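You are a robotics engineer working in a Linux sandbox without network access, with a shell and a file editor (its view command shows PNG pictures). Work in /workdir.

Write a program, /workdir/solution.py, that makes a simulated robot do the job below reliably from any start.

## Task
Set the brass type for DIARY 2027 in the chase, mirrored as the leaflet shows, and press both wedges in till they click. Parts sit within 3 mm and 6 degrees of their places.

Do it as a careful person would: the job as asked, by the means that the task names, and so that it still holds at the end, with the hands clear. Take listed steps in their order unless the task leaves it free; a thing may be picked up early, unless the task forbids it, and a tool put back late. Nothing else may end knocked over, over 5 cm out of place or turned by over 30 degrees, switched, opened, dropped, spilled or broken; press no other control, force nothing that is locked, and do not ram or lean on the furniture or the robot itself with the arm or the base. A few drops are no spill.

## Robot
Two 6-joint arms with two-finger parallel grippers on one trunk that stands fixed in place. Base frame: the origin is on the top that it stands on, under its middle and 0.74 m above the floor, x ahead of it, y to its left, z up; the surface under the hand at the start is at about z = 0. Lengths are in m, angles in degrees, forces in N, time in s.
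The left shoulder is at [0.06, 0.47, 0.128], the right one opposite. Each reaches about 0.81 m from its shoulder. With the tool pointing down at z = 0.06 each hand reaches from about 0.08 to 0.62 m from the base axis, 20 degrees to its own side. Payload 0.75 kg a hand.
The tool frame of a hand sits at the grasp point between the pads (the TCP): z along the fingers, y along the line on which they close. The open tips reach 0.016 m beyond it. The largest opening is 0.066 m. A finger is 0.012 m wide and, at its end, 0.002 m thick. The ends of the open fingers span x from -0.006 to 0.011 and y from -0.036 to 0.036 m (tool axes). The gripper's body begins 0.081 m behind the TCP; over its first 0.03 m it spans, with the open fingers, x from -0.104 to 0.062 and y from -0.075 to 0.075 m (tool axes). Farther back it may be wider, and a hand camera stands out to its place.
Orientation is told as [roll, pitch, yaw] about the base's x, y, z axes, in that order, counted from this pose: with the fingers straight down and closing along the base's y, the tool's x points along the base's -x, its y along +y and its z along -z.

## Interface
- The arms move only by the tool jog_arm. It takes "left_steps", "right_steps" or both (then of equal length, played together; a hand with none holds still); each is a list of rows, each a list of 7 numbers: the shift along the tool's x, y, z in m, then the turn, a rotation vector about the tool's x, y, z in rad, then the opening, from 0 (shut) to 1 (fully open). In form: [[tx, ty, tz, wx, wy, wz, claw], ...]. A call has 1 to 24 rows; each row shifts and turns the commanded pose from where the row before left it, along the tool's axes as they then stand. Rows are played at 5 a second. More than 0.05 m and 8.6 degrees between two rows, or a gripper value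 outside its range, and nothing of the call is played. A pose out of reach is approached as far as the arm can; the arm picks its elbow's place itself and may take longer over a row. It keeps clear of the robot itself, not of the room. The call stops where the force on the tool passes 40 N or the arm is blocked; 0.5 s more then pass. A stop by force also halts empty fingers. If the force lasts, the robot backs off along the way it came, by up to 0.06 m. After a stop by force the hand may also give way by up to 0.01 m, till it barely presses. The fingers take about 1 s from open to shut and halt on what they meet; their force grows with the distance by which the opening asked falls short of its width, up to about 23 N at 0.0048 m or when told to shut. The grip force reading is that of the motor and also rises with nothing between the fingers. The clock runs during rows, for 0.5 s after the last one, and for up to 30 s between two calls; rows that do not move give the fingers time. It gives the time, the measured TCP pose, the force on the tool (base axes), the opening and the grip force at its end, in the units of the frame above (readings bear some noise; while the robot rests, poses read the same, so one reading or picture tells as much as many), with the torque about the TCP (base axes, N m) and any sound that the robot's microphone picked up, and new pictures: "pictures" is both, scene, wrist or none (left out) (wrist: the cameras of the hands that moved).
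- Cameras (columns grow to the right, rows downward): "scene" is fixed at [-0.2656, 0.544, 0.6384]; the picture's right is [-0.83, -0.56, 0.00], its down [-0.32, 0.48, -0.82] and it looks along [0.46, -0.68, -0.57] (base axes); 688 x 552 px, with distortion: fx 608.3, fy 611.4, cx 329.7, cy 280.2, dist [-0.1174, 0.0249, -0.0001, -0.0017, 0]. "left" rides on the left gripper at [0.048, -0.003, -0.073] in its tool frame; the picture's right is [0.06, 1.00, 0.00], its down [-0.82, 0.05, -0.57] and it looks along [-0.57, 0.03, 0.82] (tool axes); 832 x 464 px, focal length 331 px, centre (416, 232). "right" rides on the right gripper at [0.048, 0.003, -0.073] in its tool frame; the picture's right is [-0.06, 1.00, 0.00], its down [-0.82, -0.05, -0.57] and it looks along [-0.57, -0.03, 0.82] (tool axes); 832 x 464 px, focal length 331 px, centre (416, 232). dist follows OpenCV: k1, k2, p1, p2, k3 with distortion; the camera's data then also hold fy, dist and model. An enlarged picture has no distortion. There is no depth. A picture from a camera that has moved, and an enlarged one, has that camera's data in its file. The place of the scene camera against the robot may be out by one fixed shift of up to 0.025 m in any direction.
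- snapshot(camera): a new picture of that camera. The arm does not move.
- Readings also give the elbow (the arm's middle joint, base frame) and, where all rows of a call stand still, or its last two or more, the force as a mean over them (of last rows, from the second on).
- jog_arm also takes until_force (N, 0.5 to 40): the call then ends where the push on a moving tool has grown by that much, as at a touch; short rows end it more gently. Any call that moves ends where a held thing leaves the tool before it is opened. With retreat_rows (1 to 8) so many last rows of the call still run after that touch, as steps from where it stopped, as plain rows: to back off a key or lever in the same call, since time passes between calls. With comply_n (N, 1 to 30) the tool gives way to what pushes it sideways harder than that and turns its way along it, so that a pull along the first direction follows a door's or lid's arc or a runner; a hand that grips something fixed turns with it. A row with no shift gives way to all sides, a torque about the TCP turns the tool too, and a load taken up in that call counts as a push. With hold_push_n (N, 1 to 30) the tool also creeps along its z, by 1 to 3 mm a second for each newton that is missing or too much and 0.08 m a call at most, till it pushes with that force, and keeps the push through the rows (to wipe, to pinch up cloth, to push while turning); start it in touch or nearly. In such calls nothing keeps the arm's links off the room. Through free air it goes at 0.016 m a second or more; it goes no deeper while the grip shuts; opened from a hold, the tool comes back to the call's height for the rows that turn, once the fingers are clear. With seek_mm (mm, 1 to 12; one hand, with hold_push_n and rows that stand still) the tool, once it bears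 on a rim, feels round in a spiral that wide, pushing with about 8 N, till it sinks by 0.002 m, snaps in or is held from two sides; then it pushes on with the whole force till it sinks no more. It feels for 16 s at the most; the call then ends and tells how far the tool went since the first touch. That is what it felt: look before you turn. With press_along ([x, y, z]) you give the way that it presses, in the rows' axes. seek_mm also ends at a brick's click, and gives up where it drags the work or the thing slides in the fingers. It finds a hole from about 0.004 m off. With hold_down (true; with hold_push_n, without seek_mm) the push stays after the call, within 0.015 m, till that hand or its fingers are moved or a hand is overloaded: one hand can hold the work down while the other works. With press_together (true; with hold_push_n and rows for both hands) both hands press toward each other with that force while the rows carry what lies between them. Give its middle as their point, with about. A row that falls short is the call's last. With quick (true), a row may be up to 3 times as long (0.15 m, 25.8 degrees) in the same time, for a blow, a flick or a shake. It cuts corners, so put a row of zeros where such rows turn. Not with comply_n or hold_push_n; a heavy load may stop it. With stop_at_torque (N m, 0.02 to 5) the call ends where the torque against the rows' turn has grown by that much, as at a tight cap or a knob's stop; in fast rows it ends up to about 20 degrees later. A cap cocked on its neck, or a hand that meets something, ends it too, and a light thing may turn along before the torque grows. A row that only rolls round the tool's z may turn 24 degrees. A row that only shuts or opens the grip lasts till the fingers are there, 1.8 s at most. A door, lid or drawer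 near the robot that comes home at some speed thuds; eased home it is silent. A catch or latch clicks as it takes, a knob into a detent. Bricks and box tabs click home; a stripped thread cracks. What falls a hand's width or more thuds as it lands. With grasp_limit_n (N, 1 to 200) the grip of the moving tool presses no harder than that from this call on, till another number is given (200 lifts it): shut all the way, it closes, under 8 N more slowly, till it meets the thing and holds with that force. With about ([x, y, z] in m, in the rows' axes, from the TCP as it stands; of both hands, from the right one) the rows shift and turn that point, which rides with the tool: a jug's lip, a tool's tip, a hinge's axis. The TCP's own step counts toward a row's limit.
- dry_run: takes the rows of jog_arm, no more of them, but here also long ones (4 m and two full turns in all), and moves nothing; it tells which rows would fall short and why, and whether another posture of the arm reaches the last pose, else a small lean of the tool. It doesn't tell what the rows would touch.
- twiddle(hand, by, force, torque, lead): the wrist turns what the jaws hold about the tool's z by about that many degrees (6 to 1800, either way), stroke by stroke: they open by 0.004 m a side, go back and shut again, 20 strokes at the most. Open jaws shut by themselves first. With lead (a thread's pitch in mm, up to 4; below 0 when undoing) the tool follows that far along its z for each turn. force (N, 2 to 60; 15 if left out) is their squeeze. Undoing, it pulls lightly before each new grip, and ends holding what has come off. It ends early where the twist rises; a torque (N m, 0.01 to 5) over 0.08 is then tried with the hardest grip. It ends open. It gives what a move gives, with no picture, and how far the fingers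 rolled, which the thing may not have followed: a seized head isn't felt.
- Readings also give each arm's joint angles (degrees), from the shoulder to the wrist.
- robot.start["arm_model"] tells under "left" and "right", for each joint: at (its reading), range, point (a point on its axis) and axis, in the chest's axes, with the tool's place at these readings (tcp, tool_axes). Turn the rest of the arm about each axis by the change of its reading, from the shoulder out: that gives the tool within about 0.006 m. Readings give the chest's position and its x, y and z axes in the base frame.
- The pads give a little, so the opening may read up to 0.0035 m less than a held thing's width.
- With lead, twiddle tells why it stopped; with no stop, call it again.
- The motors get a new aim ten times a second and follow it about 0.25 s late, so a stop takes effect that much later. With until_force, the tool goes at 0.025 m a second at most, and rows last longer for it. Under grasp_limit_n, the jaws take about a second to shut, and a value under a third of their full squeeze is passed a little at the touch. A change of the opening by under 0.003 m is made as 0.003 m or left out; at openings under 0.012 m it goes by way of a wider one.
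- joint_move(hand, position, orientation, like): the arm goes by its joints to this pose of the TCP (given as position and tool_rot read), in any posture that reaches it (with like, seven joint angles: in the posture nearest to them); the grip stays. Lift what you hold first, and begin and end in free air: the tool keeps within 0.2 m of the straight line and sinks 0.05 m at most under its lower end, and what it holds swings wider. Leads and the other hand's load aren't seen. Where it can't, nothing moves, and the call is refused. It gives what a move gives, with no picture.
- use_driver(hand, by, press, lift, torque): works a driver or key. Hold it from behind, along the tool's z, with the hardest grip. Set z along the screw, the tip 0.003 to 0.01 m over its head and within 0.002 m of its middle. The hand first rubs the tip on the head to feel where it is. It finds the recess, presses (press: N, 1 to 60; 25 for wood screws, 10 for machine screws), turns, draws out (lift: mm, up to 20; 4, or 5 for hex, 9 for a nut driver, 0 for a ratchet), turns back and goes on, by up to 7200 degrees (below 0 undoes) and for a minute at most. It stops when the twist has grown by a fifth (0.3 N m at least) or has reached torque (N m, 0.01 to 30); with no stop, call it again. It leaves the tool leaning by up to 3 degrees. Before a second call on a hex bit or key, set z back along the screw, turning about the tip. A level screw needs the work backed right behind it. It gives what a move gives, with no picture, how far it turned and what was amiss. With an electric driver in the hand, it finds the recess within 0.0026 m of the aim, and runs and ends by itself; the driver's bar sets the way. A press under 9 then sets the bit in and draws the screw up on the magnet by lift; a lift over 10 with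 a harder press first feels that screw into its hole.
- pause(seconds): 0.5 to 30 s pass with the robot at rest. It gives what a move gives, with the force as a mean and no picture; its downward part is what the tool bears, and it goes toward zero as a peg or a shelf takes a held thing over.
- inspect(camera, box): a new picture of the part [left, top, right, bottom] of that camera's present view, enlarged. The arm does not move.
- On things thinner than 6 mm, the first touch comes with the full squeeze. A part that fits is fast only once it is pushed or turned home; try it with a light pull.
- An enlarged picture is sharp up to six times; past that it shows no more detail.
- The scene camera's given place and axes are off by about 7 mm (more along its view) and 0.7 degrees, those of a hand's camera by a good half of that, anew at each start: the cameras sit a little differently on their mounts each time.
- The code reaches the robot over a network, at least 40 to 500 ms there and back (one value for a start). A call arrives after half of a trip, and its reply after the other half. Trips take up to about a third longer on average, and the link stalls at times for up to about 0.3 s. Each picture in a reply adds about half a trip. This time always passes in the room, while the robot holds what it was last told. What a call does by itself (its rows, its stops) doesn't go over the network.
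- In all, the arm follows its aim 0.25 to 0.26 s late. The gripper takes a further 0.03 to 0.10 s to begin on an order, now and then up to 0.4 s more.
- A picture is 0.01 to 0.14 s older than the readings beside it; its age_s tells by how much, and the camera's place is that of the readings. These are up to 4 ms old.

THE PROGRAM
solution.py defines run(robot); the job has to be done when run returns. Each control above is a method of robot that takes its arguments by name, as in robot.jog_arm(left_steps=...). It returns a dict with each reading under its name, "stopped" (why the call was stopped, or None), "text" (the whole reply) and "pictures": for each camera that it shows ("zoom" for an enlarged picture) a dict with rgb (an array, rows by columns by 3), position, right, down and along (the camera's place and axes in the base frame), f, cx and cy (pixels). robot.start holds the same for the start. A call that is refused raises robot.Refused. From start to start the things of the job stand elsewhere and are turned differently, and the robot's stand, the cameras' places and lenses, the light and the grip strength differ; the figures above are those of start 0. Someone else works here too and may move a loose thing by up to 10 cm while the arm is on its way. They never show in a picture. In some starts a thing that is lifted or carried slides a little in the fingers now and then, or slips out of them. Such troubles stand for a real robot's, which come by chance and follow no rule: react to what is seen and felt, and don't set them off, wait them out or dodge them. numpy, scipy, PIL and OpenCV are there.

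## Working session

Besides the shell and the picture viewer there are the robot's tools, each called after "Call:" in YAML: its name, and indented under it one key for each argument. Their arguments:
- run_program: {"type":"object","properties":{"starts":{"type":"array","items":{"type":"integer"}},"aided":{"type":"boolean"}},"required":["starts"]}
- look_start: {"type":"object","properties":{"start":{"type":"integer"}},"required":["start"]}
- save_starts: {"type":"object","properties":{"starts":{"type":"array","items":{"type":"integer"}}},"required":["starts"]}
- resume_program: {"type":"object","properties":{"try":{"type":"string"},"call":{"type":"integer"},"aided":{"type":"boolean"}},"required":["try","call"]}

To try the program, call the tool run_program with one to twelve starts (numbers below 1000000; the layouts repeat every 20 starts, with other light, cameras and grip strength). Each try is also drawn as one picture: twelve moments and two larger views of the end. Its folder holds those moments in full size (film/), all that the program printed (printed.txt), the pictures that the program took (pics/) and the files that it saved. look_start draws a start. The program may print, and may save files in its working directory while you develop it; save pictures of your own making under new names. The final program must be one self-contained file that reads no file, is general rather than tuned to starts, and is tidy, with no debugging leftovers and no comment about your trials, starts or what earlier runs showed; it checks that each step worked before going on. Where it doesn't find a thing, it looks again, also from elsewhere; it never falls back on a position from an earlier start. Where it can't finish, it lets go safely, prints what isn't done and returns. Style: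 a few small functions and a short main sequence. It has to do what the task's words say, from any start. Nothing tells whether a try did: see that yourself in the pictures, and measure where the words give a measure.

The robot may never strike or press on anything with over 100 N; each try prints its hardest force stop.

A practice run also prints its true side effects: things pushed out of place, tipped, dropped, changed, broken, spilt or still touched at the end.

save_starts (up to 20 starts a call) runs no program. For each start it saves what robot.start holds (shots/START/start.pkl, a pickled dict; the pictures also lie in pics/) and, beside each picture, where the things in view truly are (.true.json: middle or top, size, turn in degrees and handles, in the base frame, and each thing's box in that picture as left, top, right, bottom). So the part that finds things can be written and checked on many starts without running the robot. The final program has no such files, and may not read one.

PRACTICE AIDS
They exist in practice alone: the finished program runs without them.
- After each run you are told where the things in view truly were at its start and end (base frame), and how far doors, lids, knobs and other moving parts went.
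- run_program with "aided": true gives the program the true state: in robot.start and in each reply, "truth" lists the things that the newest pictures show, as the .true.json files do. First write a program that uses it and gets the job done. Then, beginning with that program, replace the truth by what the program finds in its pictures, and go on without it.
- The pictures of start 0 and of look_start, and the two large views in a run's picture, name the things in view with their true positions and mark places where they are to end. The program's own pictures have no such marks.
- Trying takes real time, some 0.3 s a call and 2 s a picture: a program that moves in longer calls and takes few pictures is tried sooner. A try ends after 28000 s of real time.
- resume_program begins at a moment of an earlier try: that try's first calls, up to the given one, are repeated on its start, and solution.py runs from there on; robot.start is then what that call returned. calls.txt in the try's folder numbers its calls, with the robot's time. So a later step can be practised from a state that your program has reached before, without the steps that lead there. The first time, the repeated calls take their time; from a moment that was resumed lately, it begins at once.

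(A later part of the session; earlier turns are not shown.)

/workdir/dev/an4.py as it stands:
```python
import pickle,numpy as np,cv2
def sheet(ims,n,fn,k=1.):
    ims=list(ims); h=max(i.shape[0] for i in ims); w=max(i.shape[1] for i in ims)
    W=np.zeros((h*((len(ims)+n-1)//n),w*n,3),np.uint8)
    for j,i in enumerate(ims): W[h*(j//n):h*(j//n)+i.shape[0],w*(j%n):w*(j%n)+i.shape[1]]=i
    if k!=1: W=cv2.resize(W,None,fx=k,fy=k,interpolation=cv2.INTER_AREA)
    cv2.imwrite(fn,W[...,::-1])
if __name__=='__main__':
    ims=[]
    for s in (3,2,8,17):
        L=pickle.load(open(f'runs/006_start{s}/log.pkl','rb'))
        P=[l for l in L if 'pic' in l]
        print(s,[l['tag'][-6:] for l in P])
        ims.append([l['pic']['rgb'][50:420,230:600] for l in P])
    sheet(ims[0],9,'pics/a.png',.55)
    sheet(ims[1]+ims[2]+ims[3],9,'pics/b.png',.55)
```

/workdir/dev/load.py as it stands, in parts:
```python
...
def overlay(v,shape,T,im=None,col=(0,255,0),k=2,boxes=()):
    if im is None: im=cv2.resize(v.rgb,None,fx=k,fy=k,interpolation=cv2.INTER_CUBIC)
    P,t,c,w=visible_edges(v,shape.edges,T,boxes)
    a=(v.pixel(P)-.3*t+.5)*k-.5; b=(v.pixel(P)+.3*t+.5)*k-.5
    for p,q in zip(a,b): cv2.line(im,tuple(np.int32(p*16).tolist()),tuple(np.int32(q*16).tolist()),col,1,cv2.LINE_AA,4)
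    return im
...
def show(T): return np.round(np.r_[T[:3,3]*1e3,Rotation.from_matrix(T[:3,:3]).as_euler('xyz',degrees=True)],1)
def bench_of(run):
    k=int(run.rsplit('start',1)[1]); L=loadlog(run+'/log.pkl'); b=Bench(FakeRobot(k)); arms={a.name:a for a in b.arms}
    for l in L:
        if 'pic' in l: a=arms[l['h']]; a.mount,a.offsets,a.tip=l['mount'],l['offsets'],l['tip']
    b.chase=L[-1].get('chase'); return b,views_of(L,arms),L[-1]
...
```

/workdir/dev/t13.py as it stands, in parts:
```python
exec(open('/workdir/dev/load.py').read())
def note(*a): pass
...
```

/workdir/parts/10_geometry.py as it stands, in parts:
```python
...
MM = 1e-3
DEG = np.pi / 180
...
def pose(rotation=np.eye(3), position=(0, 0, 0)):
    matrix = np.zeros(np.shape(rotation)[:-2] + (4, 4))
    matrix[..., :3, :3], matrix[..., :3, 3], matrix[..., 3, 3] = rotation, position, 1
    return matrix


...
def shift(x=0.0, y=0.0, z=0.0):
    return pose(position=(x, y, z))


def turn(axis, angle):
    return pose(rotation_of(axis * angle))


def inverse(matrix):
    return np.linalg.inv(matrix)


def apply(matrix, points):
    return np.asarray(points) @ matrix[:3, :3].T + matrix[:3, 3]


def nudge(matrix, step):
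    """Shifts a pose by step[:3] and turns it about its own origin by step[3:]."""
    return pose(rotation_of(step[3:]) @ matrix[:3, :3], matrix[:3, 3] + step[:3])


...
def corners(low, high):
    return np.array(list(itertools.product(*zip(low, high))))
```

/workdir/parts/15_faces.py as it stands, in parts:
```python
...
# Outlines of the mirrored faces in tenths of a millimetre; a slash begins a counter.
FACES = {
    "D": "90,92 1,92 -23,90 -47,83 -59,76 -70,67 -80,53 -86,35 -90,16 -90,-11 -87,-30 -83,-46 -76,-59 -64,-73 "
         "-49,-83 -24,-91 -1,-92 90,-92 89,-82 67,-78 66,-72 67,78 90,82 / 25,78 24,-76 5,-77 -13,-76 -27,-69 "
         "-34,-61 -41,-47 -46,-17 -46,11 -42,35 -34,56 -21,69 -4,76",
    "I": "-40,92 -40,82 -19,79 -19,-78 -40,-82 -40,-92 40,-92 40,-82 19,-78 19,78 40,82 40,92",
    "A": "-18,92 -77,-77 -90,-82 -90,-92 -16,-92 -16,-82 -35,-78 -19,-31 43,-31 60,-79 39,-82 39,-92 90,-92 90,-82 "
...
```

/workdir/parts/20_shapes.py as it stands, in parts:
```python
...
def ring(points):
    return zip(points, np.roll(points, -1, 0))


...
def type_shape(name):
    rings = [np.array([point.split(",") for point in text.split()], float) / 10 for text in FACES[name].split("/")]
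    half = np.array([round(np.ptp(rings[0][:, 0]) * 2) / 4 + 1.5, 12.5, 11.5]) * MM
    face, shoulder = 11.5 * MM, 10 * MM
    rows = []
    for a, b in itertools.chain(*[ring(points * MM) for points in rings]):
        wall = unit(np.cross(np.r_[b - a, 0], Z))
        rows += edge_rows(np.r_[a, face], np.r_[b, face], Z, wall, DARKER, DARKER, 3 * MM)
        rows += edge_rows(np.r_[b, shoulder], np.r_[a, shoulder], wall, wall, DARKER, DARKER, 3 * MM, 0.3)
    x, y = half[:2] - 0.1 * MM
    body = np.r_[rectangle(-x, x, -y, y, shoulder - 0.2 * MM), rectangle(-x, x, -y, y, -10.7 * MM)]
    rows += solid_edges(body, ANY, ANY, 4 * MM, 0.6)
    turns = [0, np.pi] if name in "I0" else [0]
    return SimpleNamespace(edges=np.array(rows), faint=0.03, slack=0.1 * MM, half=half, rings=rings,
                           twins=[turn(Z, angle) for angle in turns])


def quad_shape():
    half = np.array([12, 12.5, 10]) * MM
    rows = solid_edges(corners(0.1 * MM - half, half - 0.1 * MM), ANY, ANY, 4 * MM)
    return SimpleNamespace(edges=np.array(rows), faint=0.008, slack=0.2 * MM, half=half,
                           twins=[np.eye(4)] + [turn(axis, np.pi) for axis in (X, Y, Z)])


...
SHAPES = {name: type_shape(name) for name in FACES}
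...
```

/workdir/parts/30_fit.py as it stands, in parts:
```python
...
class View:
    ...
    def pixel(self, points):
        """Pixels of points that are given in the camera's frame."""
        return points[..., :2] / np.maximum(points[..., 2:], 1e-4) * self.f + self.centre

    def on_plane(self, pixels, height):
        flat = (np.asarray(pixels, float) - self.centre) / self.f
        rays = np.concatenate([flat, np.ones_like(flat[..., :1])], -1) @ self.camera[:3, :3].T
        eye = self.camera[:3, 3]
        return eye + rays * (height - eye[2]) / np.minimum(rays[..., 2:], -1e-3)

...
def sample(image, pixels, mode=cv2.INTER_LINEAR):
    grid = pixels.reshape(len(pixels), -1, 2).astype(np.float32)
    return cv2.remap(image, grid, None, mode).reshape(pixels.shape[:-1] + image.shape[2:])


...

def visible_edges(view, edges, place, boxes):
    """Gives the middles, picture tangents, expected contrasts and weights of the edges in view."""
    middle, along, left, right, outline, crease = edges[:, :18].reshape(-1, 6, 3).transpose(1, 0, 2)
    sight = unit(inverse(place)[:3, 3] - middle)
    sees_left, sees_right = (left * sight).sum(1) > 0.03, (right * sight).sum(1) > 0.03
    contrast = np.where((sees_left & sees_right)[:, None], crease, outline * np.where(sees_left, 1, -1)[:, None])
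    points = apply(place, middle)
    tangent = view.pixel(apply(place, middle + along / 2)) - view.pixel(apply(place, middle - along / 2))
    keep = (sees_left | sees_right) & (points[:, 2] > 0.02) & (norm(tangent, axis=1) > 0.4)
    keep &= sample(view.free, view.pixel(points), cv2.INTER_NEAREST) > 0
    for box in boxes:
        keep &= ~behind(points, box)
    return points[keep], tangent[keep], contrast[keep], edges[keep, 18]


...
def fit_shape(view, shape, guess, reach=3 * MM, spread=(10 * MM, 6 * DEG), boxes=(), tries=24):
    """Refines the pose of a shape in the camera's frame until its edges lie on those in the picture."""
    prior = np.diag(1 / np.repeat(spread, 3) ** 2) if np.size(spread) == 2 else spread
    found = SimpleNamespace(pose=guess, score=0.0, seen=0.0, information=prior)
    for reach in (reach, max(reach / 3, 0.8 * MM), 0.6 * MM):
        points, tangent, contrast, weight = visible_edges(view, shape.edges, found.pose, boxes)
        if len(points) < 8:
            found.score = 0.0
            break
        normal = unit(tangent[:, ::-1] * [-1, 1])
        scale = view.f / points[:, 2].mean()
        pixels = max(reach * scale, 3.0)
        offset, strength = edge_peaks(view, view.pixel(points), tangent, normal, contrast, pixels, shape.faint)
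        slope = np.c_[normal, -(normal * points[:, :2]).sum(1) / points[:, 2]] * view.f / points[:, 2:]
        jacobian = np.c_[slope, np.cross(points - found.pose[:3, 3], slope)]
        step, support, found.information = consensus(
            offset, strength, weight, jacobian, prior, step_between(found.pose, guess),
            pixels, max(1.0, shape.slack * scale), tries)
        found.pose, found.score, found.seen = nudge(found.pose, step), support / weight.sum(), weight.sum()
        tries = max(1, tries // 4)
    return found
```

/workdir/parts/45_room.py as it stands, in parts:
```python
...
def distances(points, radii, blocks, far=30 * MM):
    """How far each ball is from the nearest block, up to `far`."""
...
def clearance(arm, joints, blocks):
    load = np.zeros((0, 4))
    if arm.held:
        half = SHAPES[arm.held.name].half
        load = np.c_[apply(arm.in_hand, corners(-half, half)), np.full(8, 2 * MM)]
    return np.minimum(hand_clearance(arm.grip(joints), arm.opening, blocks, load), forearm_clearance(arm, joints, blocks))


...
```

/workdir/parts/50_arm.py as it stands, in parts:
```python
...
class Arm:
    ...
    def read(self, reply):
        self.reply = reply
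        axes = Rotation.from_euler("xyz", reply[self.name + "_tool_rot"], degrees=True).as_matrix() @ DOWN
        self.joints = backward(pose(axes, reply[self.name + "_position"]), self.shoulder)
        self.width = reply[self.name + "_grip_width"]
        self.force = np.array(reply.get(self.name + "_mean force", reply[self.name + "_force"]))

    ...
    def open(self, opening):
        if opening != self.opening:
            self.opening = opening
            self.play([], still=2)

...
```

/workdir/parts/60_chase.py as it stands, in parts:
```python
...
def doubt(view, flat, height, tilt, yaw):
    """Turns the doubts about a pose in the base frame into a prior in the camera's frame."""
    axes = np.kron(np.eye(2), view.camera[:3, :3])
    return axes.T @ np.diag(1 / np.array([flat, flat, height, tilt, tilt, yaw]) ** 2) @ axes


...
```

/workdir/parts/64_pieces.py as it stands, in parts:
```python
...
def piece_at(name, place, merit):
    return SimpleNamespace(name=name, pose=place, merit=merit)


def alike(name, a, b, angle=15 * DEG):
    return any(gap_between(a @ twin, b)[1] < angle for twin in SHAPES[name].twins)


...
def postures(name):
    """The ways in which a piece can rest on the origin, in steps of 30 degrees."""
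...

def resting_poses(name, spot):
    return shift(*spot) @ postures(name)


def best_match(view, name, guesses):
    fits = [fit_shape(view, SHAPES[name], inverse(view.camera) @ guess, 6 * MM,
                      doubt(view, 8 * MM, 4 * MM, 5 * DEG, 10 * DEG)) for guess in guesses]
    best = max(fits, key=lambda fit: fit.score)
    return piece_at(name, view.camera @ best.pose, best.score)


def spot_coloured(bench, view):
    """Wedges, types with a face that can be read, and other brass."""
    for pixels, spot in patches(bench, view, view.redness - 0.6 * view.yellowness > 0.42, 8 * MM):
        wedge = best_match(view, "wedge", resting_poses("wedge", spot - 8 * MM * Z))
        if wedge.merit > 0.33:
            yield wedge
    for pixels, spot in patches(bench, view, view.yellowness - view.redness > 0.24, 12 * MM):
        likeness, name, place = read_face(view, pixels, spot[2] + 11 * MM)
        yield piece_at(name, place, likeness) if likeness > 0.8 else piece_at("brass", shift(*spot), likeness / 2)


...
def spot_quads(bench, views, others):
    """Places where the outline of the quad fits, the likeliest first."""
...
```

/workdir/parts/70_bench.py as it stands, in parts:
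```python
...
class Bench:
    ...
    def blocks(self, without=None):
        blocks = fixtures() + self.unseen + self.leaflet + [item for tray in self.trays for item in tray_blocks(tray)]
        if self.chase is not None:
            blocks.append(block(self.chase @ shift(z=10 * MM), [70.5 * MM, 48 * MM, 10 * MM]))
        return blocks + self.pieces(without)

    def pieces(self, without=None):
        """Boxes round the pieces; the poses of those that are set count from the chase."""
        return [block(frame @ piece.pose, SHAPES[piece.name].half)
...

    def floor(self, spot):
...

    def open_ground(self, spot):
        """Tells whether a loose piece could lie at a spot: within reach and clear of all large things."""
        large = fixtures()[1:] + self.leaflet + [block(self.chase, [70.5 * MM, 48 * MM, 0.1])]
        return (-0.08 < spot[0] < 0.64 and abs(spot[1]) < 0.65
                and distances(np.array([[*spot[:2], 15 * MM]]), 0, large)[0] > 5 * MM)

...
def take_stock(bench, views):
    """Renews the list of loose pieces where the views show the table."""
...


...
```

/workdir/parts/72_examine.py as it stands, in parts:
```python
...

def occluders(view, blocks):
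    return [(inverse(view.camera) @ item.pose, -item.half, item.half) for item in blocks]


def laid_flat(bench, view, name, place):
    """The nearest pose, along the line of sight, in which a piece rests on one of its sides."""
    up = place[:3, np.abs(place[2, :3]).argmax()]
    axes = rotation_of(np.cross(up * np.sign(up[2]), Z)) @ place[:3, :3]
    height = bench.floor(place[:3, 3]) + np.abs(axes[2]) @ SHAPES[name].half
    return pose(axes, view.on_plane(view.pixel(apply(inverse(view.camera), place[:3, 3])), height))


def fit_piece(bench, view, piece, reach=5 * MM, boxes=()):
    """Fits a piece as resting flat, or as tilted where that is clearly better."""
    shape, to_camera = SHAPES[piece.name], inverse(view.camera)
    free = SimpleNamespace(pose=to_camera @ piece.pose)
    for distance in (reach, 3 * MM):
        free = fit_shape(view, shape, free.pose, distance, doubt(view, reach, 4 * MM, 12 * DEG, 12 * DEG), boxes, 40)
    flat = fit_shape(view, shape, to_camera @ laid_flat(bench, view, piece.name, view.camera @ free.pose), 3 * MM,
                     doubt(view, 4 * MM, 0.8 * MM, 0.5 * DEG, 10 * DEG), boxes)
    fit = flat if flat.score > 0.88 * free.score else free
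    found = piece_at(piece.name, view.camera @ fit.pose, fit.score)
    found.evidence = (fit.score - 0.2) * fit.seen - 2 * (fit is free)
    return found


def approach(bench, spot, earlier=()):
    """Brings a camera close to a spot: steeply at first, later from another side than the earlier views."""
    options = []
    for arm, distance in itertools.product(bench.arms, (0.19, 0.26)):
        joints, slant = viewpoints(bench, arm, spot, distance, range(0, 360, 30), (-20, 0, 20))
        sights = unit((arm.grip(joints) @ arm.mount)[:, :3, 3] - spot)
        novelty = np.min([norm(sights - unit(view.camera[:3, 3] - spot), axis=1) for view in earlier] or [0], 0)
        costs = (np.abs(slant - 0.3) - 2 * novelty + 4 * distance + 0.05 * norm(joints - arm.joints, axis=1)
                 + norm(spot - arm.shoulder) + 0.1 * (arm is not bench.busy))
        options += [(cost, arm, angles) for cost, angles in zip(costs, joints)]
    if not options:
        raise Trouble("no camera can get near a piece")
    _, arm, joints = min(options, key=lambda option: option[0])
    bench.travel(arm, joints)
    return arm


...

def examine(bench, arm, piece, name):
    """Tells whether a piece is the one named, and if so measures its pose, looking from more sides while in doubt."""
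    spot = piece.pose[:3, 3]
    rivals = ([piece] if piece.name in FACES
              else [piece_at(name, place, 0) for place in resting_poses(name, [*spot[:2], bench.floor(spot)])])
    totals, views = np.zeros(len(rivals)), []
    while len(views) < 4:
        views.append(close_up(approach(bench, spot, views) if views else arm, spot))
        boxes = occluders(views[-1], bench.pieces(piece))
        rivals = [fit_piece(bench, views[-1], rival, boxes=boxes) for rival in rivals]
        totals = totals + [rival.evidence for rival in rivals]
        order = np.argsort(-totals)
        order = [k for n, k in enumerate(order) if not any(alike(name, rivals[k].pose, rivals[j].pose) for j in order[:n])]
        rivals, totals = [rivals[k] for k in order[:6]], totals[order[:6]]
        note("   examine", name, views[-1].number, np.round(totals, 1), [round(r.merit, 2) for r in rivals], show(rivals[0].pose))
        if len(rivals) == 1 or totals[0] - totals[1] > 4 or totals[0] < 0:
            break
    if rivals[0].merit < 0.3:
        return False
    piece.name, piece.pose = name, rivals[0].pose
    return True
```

View /workdir/pics/a.png

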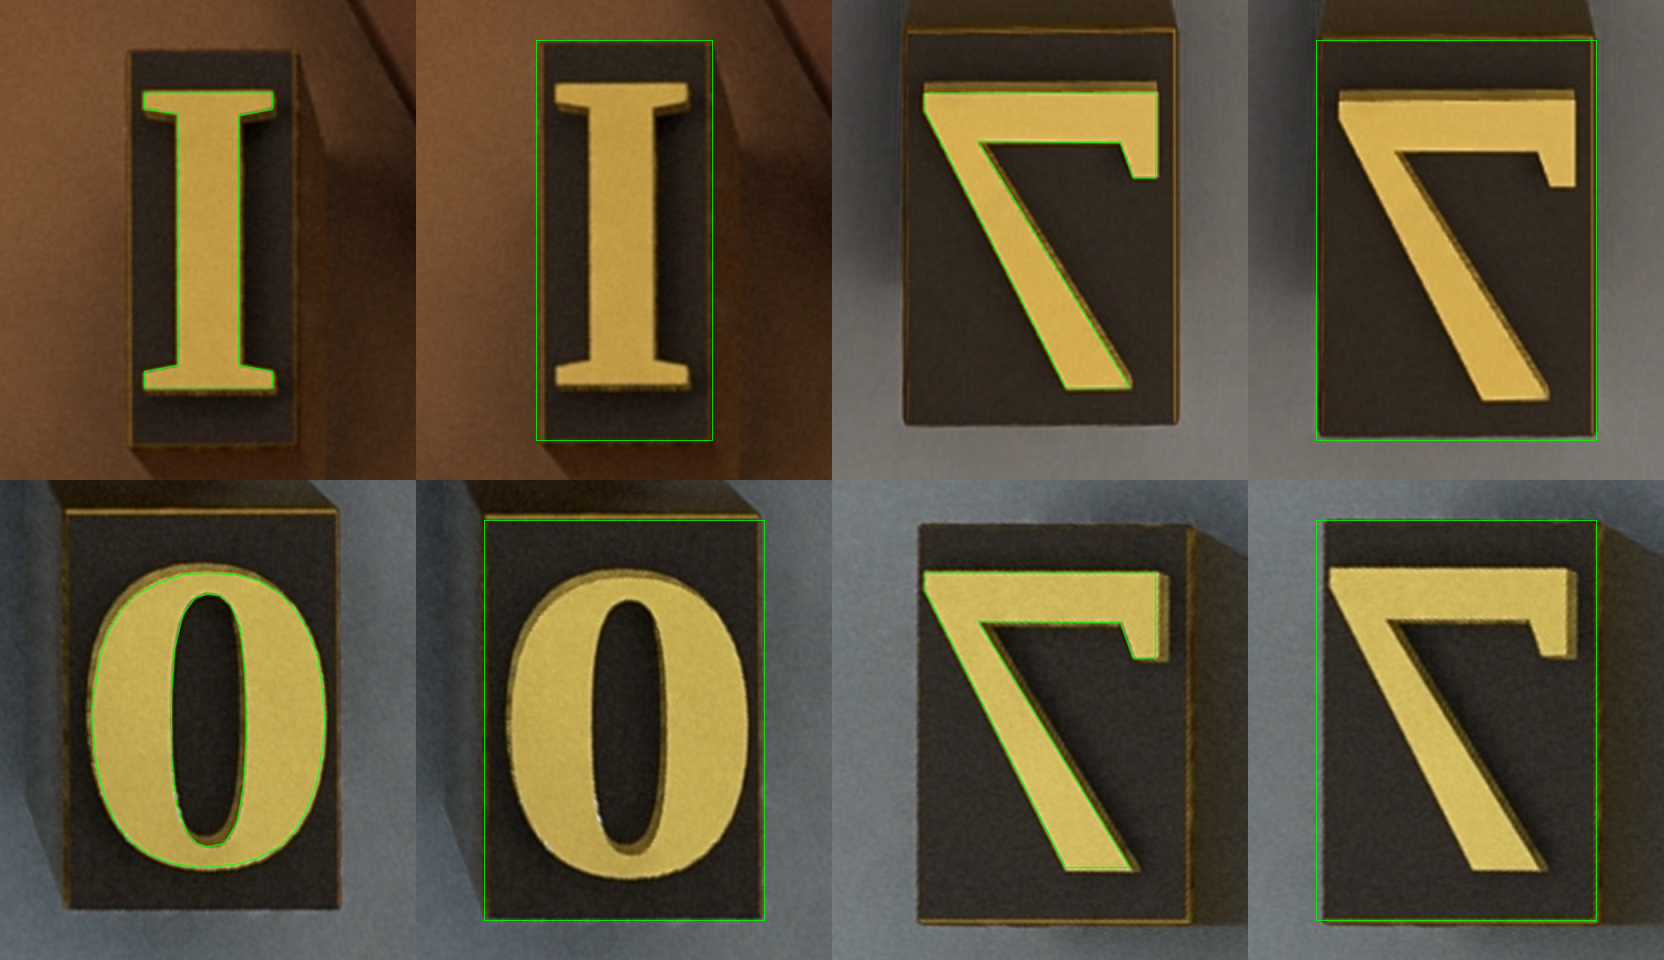

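```bash
cd /workdir && python - <<'EOF'
import re
p='/workdir/parts/15_faces.py'; s=open(p).read()
head,body=s.split('FACES = {')
body=re.sub(r'(-?\d+),(-?\d+)',lambda m:f"{round(int(m[1])*1.011)},{round(int(m[2])*1.011)}",body)
open(p,'w').write(head+'FACES = {'+body)
p='/workdir/parts/20_shapes.py'; s=open(p).read()
s=s.replace('''    x, y = half[:2] - 0.1 * MM
''','''    x, y = half[:2]
''').replace('''faint=0.03, slack=0.1 * MM, half=half, rings=rings,
                           twins=[turn(Z, angle) for angle in turns])''','''faint=0.03, slack=0.16 * MM, half=half, rings=rings,
                           twins=[turn(Z, angle) for angle in turns], core=(body[4] + 0.4 * MM, body[2] - 0.4 * MM))''')
s=s.replace('corners(0.1 * MM - half, half - 0.1 * MM)','corners(-half, half)')
open(p,'w').write(s)
p='/workdir/parts/30_fit.py'; s=open(p).read()
s=s.replace('def visible_edges(view, edges, place, boxes):','def visible_edges(view, shape, place, boxes):')
s=s.replace('= edges[:, :18]','= shape.edges[:, :18]').replace('edges[keep, 18]','shape.edges[keep, 18]')
s=s.replace('''    for box in boxes:
        keep''','''    for box in list(boxes) + ([(place, *shape.core)] if hasattr(shape, "core") else []):
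        keep''').replace('visible_edges(view, shape.edges, found.pose','visible_edges(view, shape, found.pose')
open(p,'w').write(s)
p='/workdir/dev/load.py'; s=open(p).read()
open(p,'w').write(s.replace('visible_edges(v,shape.edges,T','visible_edges(v,shape,T'))

p='/workdir/parts/72_examine.py'; s=open(p).read()
a=s.index('def occluders'); b=s.index('def laid_flat')
s=s[:a]+'''def occluders(view, blocks, spot):
    return [(inverse(view.camera) @ item.pose, -item.half, item.half)
            for item in blocks if norm(item.pose[:3, 3] - spot) < 0.1]


'''+s[b:]
a=s.index('def fit_piece'); b=s.index('def approach')
s=s[:a]+'''def fit_piece(bench, view, name, guess, boxes):
    """Fits a piece as resting flat, or as tilted where that is clearly better."""
    shape, to_camera = SHAPES[name], inverse(view.camera)
    free = fit_shape(view, shape, to_camera @ guess, 5 * MM, doubt(view, 5 * MM, 4 * MM, 10 * DEG, 12 * DEG), boxes, 60)
    flat = fit_shape(view, shape, to_camera @ laid_flat(bench, view, name, view.camera @ free.pose), 3 * MM,
                     doubt(view, 4 * MM, 0.8 * MM, 0.5 * DEG, 10 * DEG), boxes)
    fit = flat if flat.score > 0.88 * free.score else free
    found = piece_at(name, view.camera @ fit.pose, fit.score)
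    found.evidence = (fit.score - 0.2) * fit.seen * (1 if fit is flat else 0.85)
    return found


def polish(bench, view, piece, boxes, rounds, scatter=3 * MM):
    """Fits a piece again and again from slightly shaken poses, and keeps the best."""
    rng = np.random.default_rng(0)
    best = fit_piece(bench, view, piece.name, piece.pose, boxes)
    for _ in range(rounds):
        guess = nudge(best.pose, rng.normal(0, [scatter, scatter, 3 * MM, 12 * DEG, 12 * DEG, 6 * DEG]))
        best = max(best, fit_piece(bench, view, piece.name, guess, boxes), key=lambda fit: fit.evidence)
    return best


'''+s[b:]
a=s.index('def examine')
s=s[:a]+'''def leaders(rivals, totals):
    """The few best rivals that differ from one another, and their evidence."""
    order = np.argsort(-totals)
    order = [k for n, k in enumerate(order)
             if not any(alike(rivals[k].name, rivals[k].pose, rivals[j].pose, 30 * DEG) for j in order[:n])]
    return [rivals[k] for k in order[:5]], totals[order[:5]]


def examine(bench, arm, piece, name):
    """Tells whether a piece is the one named, and if so measures its pose, looking from more sides while in doubt."""
    spot = piece.pose[:3, 3]
    views = [close_up(arm, spot)]
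    guesses = [piece.pose] if piece.name in FACES else resting_poses(name, [*spot[:2], bench.floor(spot)])
    boxes = occluders(views[0], bench.pieces(piece), spot)
    rivals = [fit_piece(bench, views[0], name, guess, boxes) for guess in guesses]
    rivals, totals = leaders(rivals, np.array([rival.evidence for rival in rivals]))
    totals[:] = 0
    while True:
        fits = [polish(bench, views[-1], rival, boxes, 12) for rival in rivals]
        rivals = [max(fit, rival, key=lambda one: one.evidence) for fit, rival in zip(fits, rivals)]
        rivals, totals = leaders(rivals, totals + [fit.evidence for fit in fits])
        note("   examine", name, views[-1].number, np.round(totals, 1), np.round([r.merit for r in rivals],2), show(rivals[0].pose))
        if len(rivals) == 1 or totals[0] - totals[1] > 4 or totals[0] < 3 * len(views) or len(views) == 4:
            break
        views.append(close_up(approach(bench, spot, views), spot))
        boxes = occluders(views[-1], bench.pieces(piece), spot)
    if rivals[0].merit < (0.42 if name == "quad" else 0.3):
        return False
    piece.name, piece.pose = name, rivals[0].pose
    return True
'''
open(p,'w').write(s)
EOF
cat > dev/t14.py <<'EOF'
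exec(open('/workdir/dev/load.py').read())
def note(*a): print(*a)
import ast
for k in (2,6,8,17,18):
    b,V,e=bench_of(f'runs/010_start{k}'); b.trays=e['trays']; b.leaflet=e['leaflet']
    for n,v in enumerate(V): v.number=n
    S=[v for v in V if v.tag=='survey']; take_stock(b,S); Q=spot_quads(b,S,b.loose); b.loose+=Q[:1]
    groups=[];cur=[]
    for line in open(f'runs/010_start{k}/notes.txt'):
        w=line.split()
        if w[0]=='examine': cur.append(int(w[2]))
        elif cur: groups.append(cur); cur=[]
    print('==',k)
    for g in groups:
        v=V[g[0]]; nm=v.tag[5:]; mid=v.on_plane([416,232],.012)
        p=min([p for p in b.loose+Q[1:] if p.name==nm],key=lambda p:norm(p.pose[:3,3]-mid))
        it=itertools.cycle([V[n] for n in g])
        close_up=lambda *a: next(it); approach=lambda *a: None
        t0=time.time(); ok=examine(b,None,p,'I' if nm=='brass' else nm); print(nm,ok,round(time.time()-t0,1))
EOF
python dev/t14.py
```

```text
== 2
   examine I 26 [10.6] [0.43] [ 352.5  451.4   19.4    0.1   -0.  -120.8]
I True 0.4
   examine 7 27 [16.9] [0.55] [ 156.6  -79.4   11.3    0.1   -0.1 -152. ]
7 True 0.4
   examine 0 28 [13.8] [0.51] [237.5   3.3  15.2 -15.6 -14.1  42.6]
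0 True 0.5
   examine wedge 29 [21.1 12.  10.7  9.6] [0.48 0.4  0.37 0.35] [ 356.5  115.6    7.1 -145.2   89.4   22. ]
wedge True 3.1
   examine wedge 30 [25.  12.   8.8  8.4] [0.48 0.33 0.32 0.31] [416.9  90.8   6.4  -9.2  89.1  26.2]
wedge True 3.1
   examine quad 31 [16.7 11.1 10.8 10.5 10.2] [0.62 0.53 0.52 0.52 0.5 ] [326.1 -29.2  18.   -0.7  -0.1   8.3]
quad True 1.6
   examine quad 32 [3.1 2.7 2.2 2.1 2.1] [0.29 0.26 0.25 0.26 0.26] [ 335.   480.1   17.3 -124.7   69.3  -35.2]
   examine quad 33 [7.4 5.9 5.8 5.2 4.7] [0.33 0.31 0.31 0.29 0.26] [347.3 486.   15.9   9.7  70.   98.2]
   examine quad 34 [12.4  9.   8.2  7.5  6.4] [0.35 0.31 0.31 0.29 0.26] [352.7 486.6  16.1 -19.9  47.8  61.6]
   examine quad 35 [15.  13.6 11.3 10.5  7.1] [0.35 0.34 0.31 0.29 0.26] [352.7 486.6  16.1 -19.9  47.8  61.6]
quad False 5.6
== 6
   examine 0 26 [16.5] [0.48] [ 488.4 -124.4   11.4   -0.1   -0.2  119.7]
0 True 0.5
   examine 7 27 [14.4] [0.49] [207.4 -44.2  11.5   0.   -0.1 -47.2]
7 True 0.4
   examine wedge 28 [27.7 10.1  7.3  6.2  4.7] [0.52 0.31 0.31 0.28 0.3 ] [ 356.7  -85.7    6.5  100.7   89.8 -128.9]
wedge True 3.4
   examine wedge 29 [21.6  8.   7.8  5.1  3.9] [0.45 0.29 0.29 0.27 0.26] [205.7  84.6   6.5 -30.   90.  150.4]
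wedge True 3.3
   examine I 30 [ 3.5  1.   0.8  0.2 -1.7] [0.36 0.3  0.23 0.21 0.15] [278.1 327.8   5.3 -59.7  86.5 128.6]
   examine I 31 [ 7.7  6.8  2.   1.2 -2.7] [0.29 0.44 0.24 0.3  0.18] [ 278.5  328.     6.1 -147.2   89.6   42.2]
   examine I 30 [11.1  6.8  2.3  0.8 -4.4] [0.29 0.44 0.32 0.24 0.18] [ 278.5  328.     6.1 -147.2   89.6   42.2]
brass False 5.9
   examine quad 32 [16.4 13.4 11.8 11.4 11.2] [0.52 0.51 0.47 0.46 0.46] [ 442.8 -316.    18.6    0.2   -0.5   35.3]
   examine quad 33 [35.5 26.1 22.1 20.1 13.2] [0.64 0.51 0.46 0.46 0.47] [ 442.3 -316.8   16.5   -0.7   -0.7   35.7]
quad True 3.4
   examine quad 34 [-1.6 -1.8 -1.8 -2.  -2.7] [0.16 0.16 0.16 0.15 0.14] [-15.2 541.1  21.5 -67.4  63.3  35.4]
quad False 1.9
== 8
   examine 0 27 [16.5] [0.47] [ 226.5 -184.2   19.2    0.1    0.2  -98.3]
0 True 0.6
   examine 7 28 [16.4] [0.5] [ 423.9 -213.    11.7    0.1    0.1  138.2]
7 True 0.5
   examine wedge 29 [26.7 13.  11.2 11.2] [0.56 0.38 0.38 0.39] [ 154.9  222.6    6.2   81.5   89.9 -139.2]
wedge True 3.0
   examine wedge 30 [24.9 15.2  9.   8.4  2. ] [0.48 0.37 0.32 0.3  0.23] [304.1 142.4   6.1  84.5  89.9 119.5]
wedge True 3.0
   examine I 31 [ 5.3  4.6  1.8  0.6 -1.5] [0.4  0.37 0.27 0.22 0.14] [426.  202.    6.3 -17.5  88.6  -4.9]
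   examine I 32 [ 8.1  5.6 -0.3 -4.4 -6.2] [0.4  0.37 0.27 0.14 0.22] [426.  202.    6.3 -17.5  88.6  -4.9]
   examine I 31 [13.5 10.2  1.6 -5.5 -5.9] [0.4  0.37 0.27 0.22 0.14] [426.  201.9   6.1 -25.   88.9 -12.5]
   examine I 32 [ 16.3  11.2  -2.3  -8.8 -10.5] [0.4  0.37 0.27 0.14 0.22] [426.  201.9   6.1 -25.   88.9 -12.5]
brass True 7.3
   examine quad 33 [17.1 10.6 10.1  9.7  8.2] [0.54 0.44 0.46 0.42 0.39] [ 274.  -218.7   18.2    0.    -0.4  126. ]
quad True 1.8
   examine quad 35 [5.1 4.8 3.9 3.7 3.6] [0.35 0.35 0.31 0.31 0.31] [409.9 231.4  10.8  53.7  78.9  54. ]
   examine quad 36 [8.9 8.2 7.8 7.  3.3] [0.35 0.34 0.35 0.31 0.31] [409.9 231.4  10.8  53.7  78.9  54. ]
   examine quad 37 [12.1 12.  11.7  9.8  6. ] [0.35 0.35 0.34 0.31 0.31] [409.8 231.5  10.7  83.4 -13.9  91.2]
   examine quad 38 [16.3 15.8 14.  12.6  8.1] [0.34 0.35 0.32 0.35 0.31] [399.1 238.8   5.4 -60.  -27.4  74.8]
quad False 6.1
== 17
   examine 0 26 [15.6] [0.46] [ 129.8 -147.7   11.2    0.1    0.2 -101.4]
0 True 0.5
   examine 7 27 [16.8] [0.5] [ 499.3 -322.9   11.7   -0.2   -0.    -4. ]
7 True 0.4
   examine I 28 [10.3] [0.46] [462.5 288.6  14.7   0.2  -0.4  85. ]
I True 0.4
   examine wedge 29 [17.6  9.3  8.3  5.   4.3] [0.4  0.32 0.34 0.28 0.26] [ 94.4  -7.1   5.9 161.   89.7  63.9]
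wedge True 3.3
   examine wedge 30 [25.5 11.1 11.  11.   3.6] [0.5  0.37 0.38 0.37 0.3 ] [391.5 -38.1   7.8 178.8  90.  -42.8]
wedge True 3.2
   examine quad 31 [6.  6.  3.5 3.  2.5] [0.34 0.34 0.3  0.29 0.27] [ 249.7 -319.1    8.6    6.6   64.1   12.6]
   examine quad 32 [14.   9.5  9.5  8.2  6.3] [0.38 0.36 0.34 0.34 0.3 ] [ 247.1 -314.8   18.    91.1  -29.3    5.3]
quad False 3.2
   examine quad 33 [ 2.9  2.8 -1.4 -2.6 -3.5] [0.29 0.28 0.16 0.14 0.09] [ -0.9 560.4  15.6  -8.   77.  127.1]
quad False 1.9
== 18
   examine 0 26 [13.1] [0.42] [ 207.  -315.2   11.3    0.1    0.1 -114.4]
0 True 0.5
   examine I 27 [12.] [0.45] [ 472.9  228.7   12.1    0.2    0.2 -120.8]
I True 0.3
   examine 7 28 [14.7] [0.51] [ 291.5 -154.8   16.3  -16.9  -11.    59.6]
7 True 0.4
   examine wedge 29 [21.8 10.2  7.9  7.7  4.2] [0.45 0.33 0.33 0.32 0.27] [534.6 333.2   8.1  13.9  88.5 -77.7]
wedge True 2.9
   examine wedge 30 [23.5  9.3  9.2  7.7  3.1] [0.46 0.35 0.3  0.32 0.25] [ 234.9 -137.9    7.   174.6   89.4   89.8]
wedge True 2.9
   examine quad 31 [20.9 14.4 12.9 12.6 11.3] [0.61 0.53 0.5  0.49 0.48] [ 376.2 -229.4   18.3   -0.4    0.1  153.1]
quad True 1.5
   examine quad 33 [ 2.8  2.7  1.9  1.2 -1.7] [0.28 0.28 0.26 0.24 0.16] [-21.7 543.7  11.7  85.  -24.3  46.8]
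quad False 1.3
```

```bash
cd /workdir && cat > dev/t15.py <<'EOF'
exec(open('/workdir/dev/load.py').read())
def note(*a): print(*a)
ims=[]
for k,n,name,spot in [(6,30,'I',[278.5,328,0]),(6,31,'I',[278.5,328,0]),(8,31,'I',[426,202,0]),(8,32,'I',[426,202,0]),(17,31,'quad',[245,-324,0]),(17,32,'quad',[245,-324,0])]:
    b,V,e=bench_of(f'runs/010_start{k}'); b.trays=e['trays']; v=V[n]; spot=np.array(spot)*MM
    R=[fit_piece(b,v,name,g,[]) for g in resting_poses(name,spot)]
    R,t=leaders(R,np.array([r.evidence for r in R]))
    R=[polish(b,v,r,[],12) for r in R]; R,t=leaders(R,np.array([r.evidence for r in R]))
    print(k,n,[(round(r.evidence,1),round(r.merit,2),np.round(r.pose[:3,2],1).tolist()) for r in R[:4]])
    c=(v.pixel(apply(inverse(v.camera),spot+Z*.008))*2).astype(int); c=np.clip(c,260,[1664-260,928-260])
    for r in R[:2]:
        im=overlay(v,SHAPES[name],inverse(v.camera)@r.pose); ims.append(im[c[1]-260:c[1]+260,c[0]-260:c[0]+260])
sheet(ims,4,'pics/a.png',0.75)
EOF
python dev/t15.py
```

```text
6 30 [(np.float64(3.3), np.float64(0.31), [-1.0, -0.2, 0.0]), (np.float64(1.0), np.float64(0.26), [0.2, 0.1, -1.0]), (np.float64(0.9), np.float64(0.22), [1.0, 0.2, 0.0]), (np.float64(0.6), np.float64(0.22), [0.1, -1.0, -0.1])]
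6 31 [(np.float64(6.5), np.float64(0.44), [1.0, 0.2, 0.0]), (np.float64(4.2), np.float64(0.29), [-1.0, -0.2, -0.0]), (np.float64(2.2), np.float64(0.28), [0.2, -1.0, 0.0]), (np.float64(0.6), np.float64(0.23), [0.3, -0.3, -0.9])]
8 31 [(np.float64(5.3), np.float64(0.4), [1.0, 0.2, 0.0]), (np.float64(4.6), np.float64(0.37), [-1.0, -0.2, -0.0]), (np.float64(4.1), np.float64(0.33), [0.9, 0.3, 0.2]), (np.float64(0.8), np.float64(0.23), [-0.8, -0.6, 0.1])]
8 32 [(np.float64(2.8), np.float64(0.3), [1.0, 0.2, 0.0]), (np.float64(1.3), np.float64(0.25), [-0.2, 1.0, 0.0]), (np.float64(1.0), np.float64(0.22), [-1.0, -0.2, 0.0]), (np.float64(0.0), np.float64(0.2), [0.1, -0.4, -0.9])]
17 31 [(np.float64(14.4), np.float64(0.53), [-0.5, -0.1, 0.9]), (np.float64(12.7), np.float64(0.49), [-0.5, -0.1, 0.9]), (np.float64(7.3), np.float64(0.37), [0.9, 0.1, 0.4]), (np.float64(3.2), np.float64(0.3), [0.9, 0.2, 0.3])]
17 32 [(np.float64(8.7), np.float64(0.4), [-0.1, 1.0, 0.0]), (np.float64(5.2), np.float64(0.32), [0.5, 0.9, -0.1]), (np.float64(5.0), np.float64(0.31), [0.5, 0.9, -0.1]), (np.float64(3.5), np.float64(0.28), [-0.2, -0.1, 1.0])]
```

View /workdir/pics/a.png

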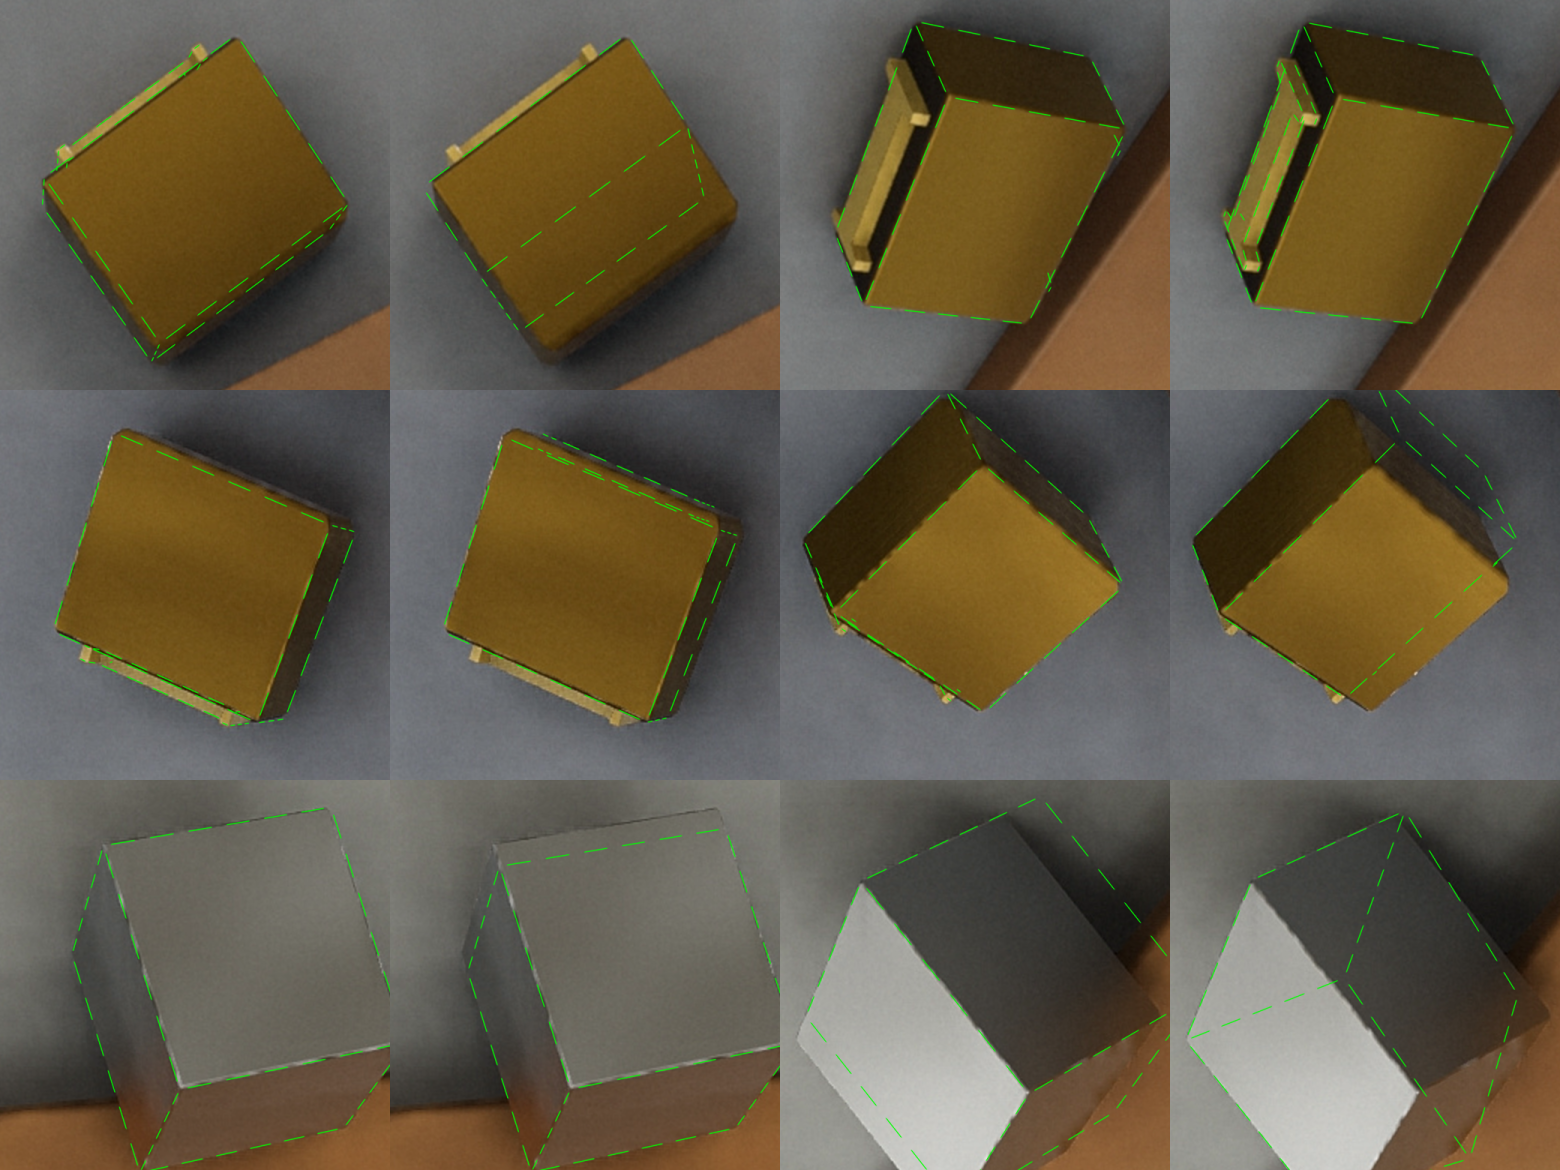

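```bash
cd /workdir && python - <<'EOF'
p='/workdir/parts/72_examine.py'; s=open(p).read()
s=s.replace('''    found.evidence = (fit.score - 0.2) * fit.seen * (1 if fit is flat else 0.85)
    return found
''','''    found.evidence = (fit.score - 0.2) * fit.seen * (1 if fit is flat else 0.85)
    if name in FACES:
        relief = np.concatenate([np.linspace(a, b, 6) for a, b in ring(shape.rings[0])])
        pixels = view.pixel(apply(fit.pose, np.c_[relief, np.full(len(relief), 10.8)] * MM))[None]
        redness, yellowness = sample(view.redness, pixels), sample(view.yellowness, pixels)
        found.evidence += 15 * np.mean((redness < 0.24) & (yellowness - redness > 0.25))
    return found
''')
s=s.replace('''    guesses = [piece.pose] if piece.name in FACES else resting_poses(name, [*spot[:2], bench.floor(spot)])
''','''    tilts = [np.eye(4)]
    if bench.room(spot[None], piece)[0] < 20 * MM:
        tilts += [shift(z=5 * MM) @ turn(axis, 25 * DEG) for axis in (X, -X, Y, -Y)]
    guesses = [piece.pose] if piece.name in FACES else [shift(*spot[:2], bench.floor(spot)) @ tilt @ posture
                                                        for tilt in tilts for posture in postures(name)]
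''').replace("0.42 if name == \"quad\" else 0.3)","0.42 if name == \"quad\" else 0.26)")
open(p,'w').write(s)
p='/workdir/parts/64_pieces.py'; s=open(p).read()
a=s.index('def resting_poses'); b=s.index('def best_match'); s=s[:a]+s[b:]
s=s.replace('resting_poses("wedge", spot - 8 * MM * Z)','shift(*spot - 8 * MM * Z) @ postures("wedge")')
open(p,'w').write(s)
p='/workdir/parts/70_bench.py'; s=open(p).read()
s=s.replace('''    def open_ground(''','''    def room(self, spots, without=None):
        """How far spots on the table or in a tray are from anything that stands up from there."""
        standing = [item for item in self.blocks(without) if item.pose[2, 3] + item.half[2] + item.radius > 10 * MM]
        return distances(np.c_[spots[:, :2], np.full(len(spots), 10 * MM)], 0, standing, 0.1)

    def open_ground(''')
open(p,'w').write(s)
EOF
python dev/t14.py | grep -E -A1 'examine (I|quad) 3[012]|==' | grep -v '^--' | head -50
```

```text
== 2
   examine I 26 [25.2] [0.43] [ 352.5  451.4   19.4    0.1   -0.  -120.8]
   examine quad 31 [16.7 11.1 10.8 10.5 10.2] [0.62 0.53 0.53 0.52 0.5 ] [326.1 -29.2  18.   -0.7  -0.1   8.3]
quad True 3.5
   examine quad 32 [4.3 3.2 2.4 2.2] [0.3  0.3  0.26 0.26] [ 347.8  487.3   12.3  104.7   42.2 -170.1]
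   examine quad 33 [8.4 7.4 6.  1.7] [0.3  0.33 0.3  0.26] [ 347.8  487.3   12.3  104.7   42.2 -170.1]
== 6
   examine 0 26 [31.3] [0.48] [ 488.4 -124.4   11.4   -0.1   -0.2  119.7]
   examine I 30 [10.3  6.2  2.5  1. ] [0.36 0.15 0.29 0.3 ] [278.  327.9   5.1 -68.2  85.5 119.9]
brass True 7.3
   examine quad 32 [16.4 13.4 11.8 11.4 11.2] [0.52 0.51 0.47 0.46 0.46] [ 442.8 -316.    18.6    0.1   -0.6   35.3]
   examine quad 33 [35.5 26.1 22.1 20.1 13.2] [0.64 0.51 0.46 0.46 0.47] [ 442.3 -316.8   16.5   -0.7   -0.7   35.7]
== 8
   examine 0 27 [31.5] [0.47] [ 226.5 -184.2   19.2    0.1    0.2  -98.3]
   examine I 31 [13.  11.6  4.6  2.8] [0.4  0.27 0.37 0.15] [426.  202.    6.3 -17.1  88.6  -4.5]
   examine I 32 [18.8  9.6  5.6  4.1] [0.4  0.27 0.37 0.15] [426.  202.    6.3 -17.1  88.6  -4.5]
brass True 8.9
== 17
   examine 0 26 [30.6] [0.46] [ 129.8 -147.7   11.2    0.1    0.2 -101.4]
   examine quad 31 [6.  6.  3.5 3. ] [0.34 0.34 0.3  0.29] [ 249.7 -319.1    8.6    6.6   64.1   12.6]
   examine quad 32 [19.5 14.   9.5  6.3] [0.57 0.38 0.34 0.3 ] [ 246.8 -322.3   15.2  -29.1   -0.6   95.7]
quad True 4.5
== 18
   examine 0 26 [28.1] [0.42] [ 207.  -315.2   11.3    0.1    0.1 -114.4]
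   examine quad 31 [20.9 14.4 12.9 12.6 11.3] [0.61 0.53 0.5  0.49 0.48] [ 376.2 -229.4   18.3   -0.4    0.1  153.1]
quad True 3.4
```

```bash
cd /workdir && cat > dev/t16.py <<'EOF'
exec(open('/workdir/dev/load.py').read())
C=[]
for k,n,name,p in [(17,31,'quad',[246.8,-322.3,15.2,-29.1,-0.6,95.7]),(8,33,'quad',[274,-218.7,18.2,0,-.4,126]),(2,29,'wedge',[356.5,115.6,7.1,-145.2,89.4,22]),(2,27,'7',[156.6,-79.4,11.3,0,0,-152]),(17,28,'I',[462.5,288.6,13,0,0,85])]:
    b,V,_=bench_of(f'runs/010_start{k}'); v=V[n]
    T=inverse(v.camera)@pose(Rotation.from_euler('xyz',p[3:],degrees=True).as_matrix(),np.array(p[:3])*MM)
    f=fit_shape(v,SHAPES[name],T,2*MM); C.append((v,name,f.pose,f.score))
print([round(c[3],2) for c in C])
for sig in (2.5,5):
  for reach,tries in ((5,60),(8,60),(8,200),(12,200)):
    rng=np.random.default_rng(1); out=[]; t0=time.time()
    for v,name,T,s in C:
        ok=0
        for i in range(30):
            g=nudge(T,rng.normal(0,[sig*MM,sig*MM,3*MM,5*DEG,5*DEG,8*DEG]))
            f=fit_shape(v,SHAPES[name],g,reach*MM,doubt(v,reach*MM,4*MM,10*DEG,12*DEG),(),tries); ok+=f.score>.88*s
        out.append(ok)
    print(sig,reach,tries,out,round((time.time()-t0)/150*1e3),'ms')
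EOF
python dev/t16.py
```

```text
[np.float64(0.53), np.float64(0.55), np.float64(0.5), np.float64(0.56), np.float64(0.45)]
2.5 5 60 [np.int64(25), np.int64(25), np.int64(25), np.int64(18), np.int64(16)] 15 ms
2.5 8 60 [np.int64(26), np.int64(30), np.int64(29), np.int64(25), np.int64(25)] 16 ms
2.5 8 200 [np.int64(27), np.int64(30), np.int64(29), np.int64(25), np.int64(25)] 26 ms
2.5 12 200 [np.int64(29), np.int64(29), np.int64(30), np.int64(29), np.int64(26)] 27 ms
5 5 60 [np.int64(14), np.int64(15), np.int64(13), np.int64(10), np.int64(6)] 15 ms
5 8 60 [np.int64(23), np.int64(21), np.int64(20), np.int64(19), np.int64(11)] 15 ms
5 8 200 [np.int64(23), np.int64(25), np.int64(23), np.int64(20), np.int64(10)] 26 ms
5 12 200 [np.int64(27), np.int64(29), np.int64(28), np.int64(25), np.int64(18)] 25 ms
```

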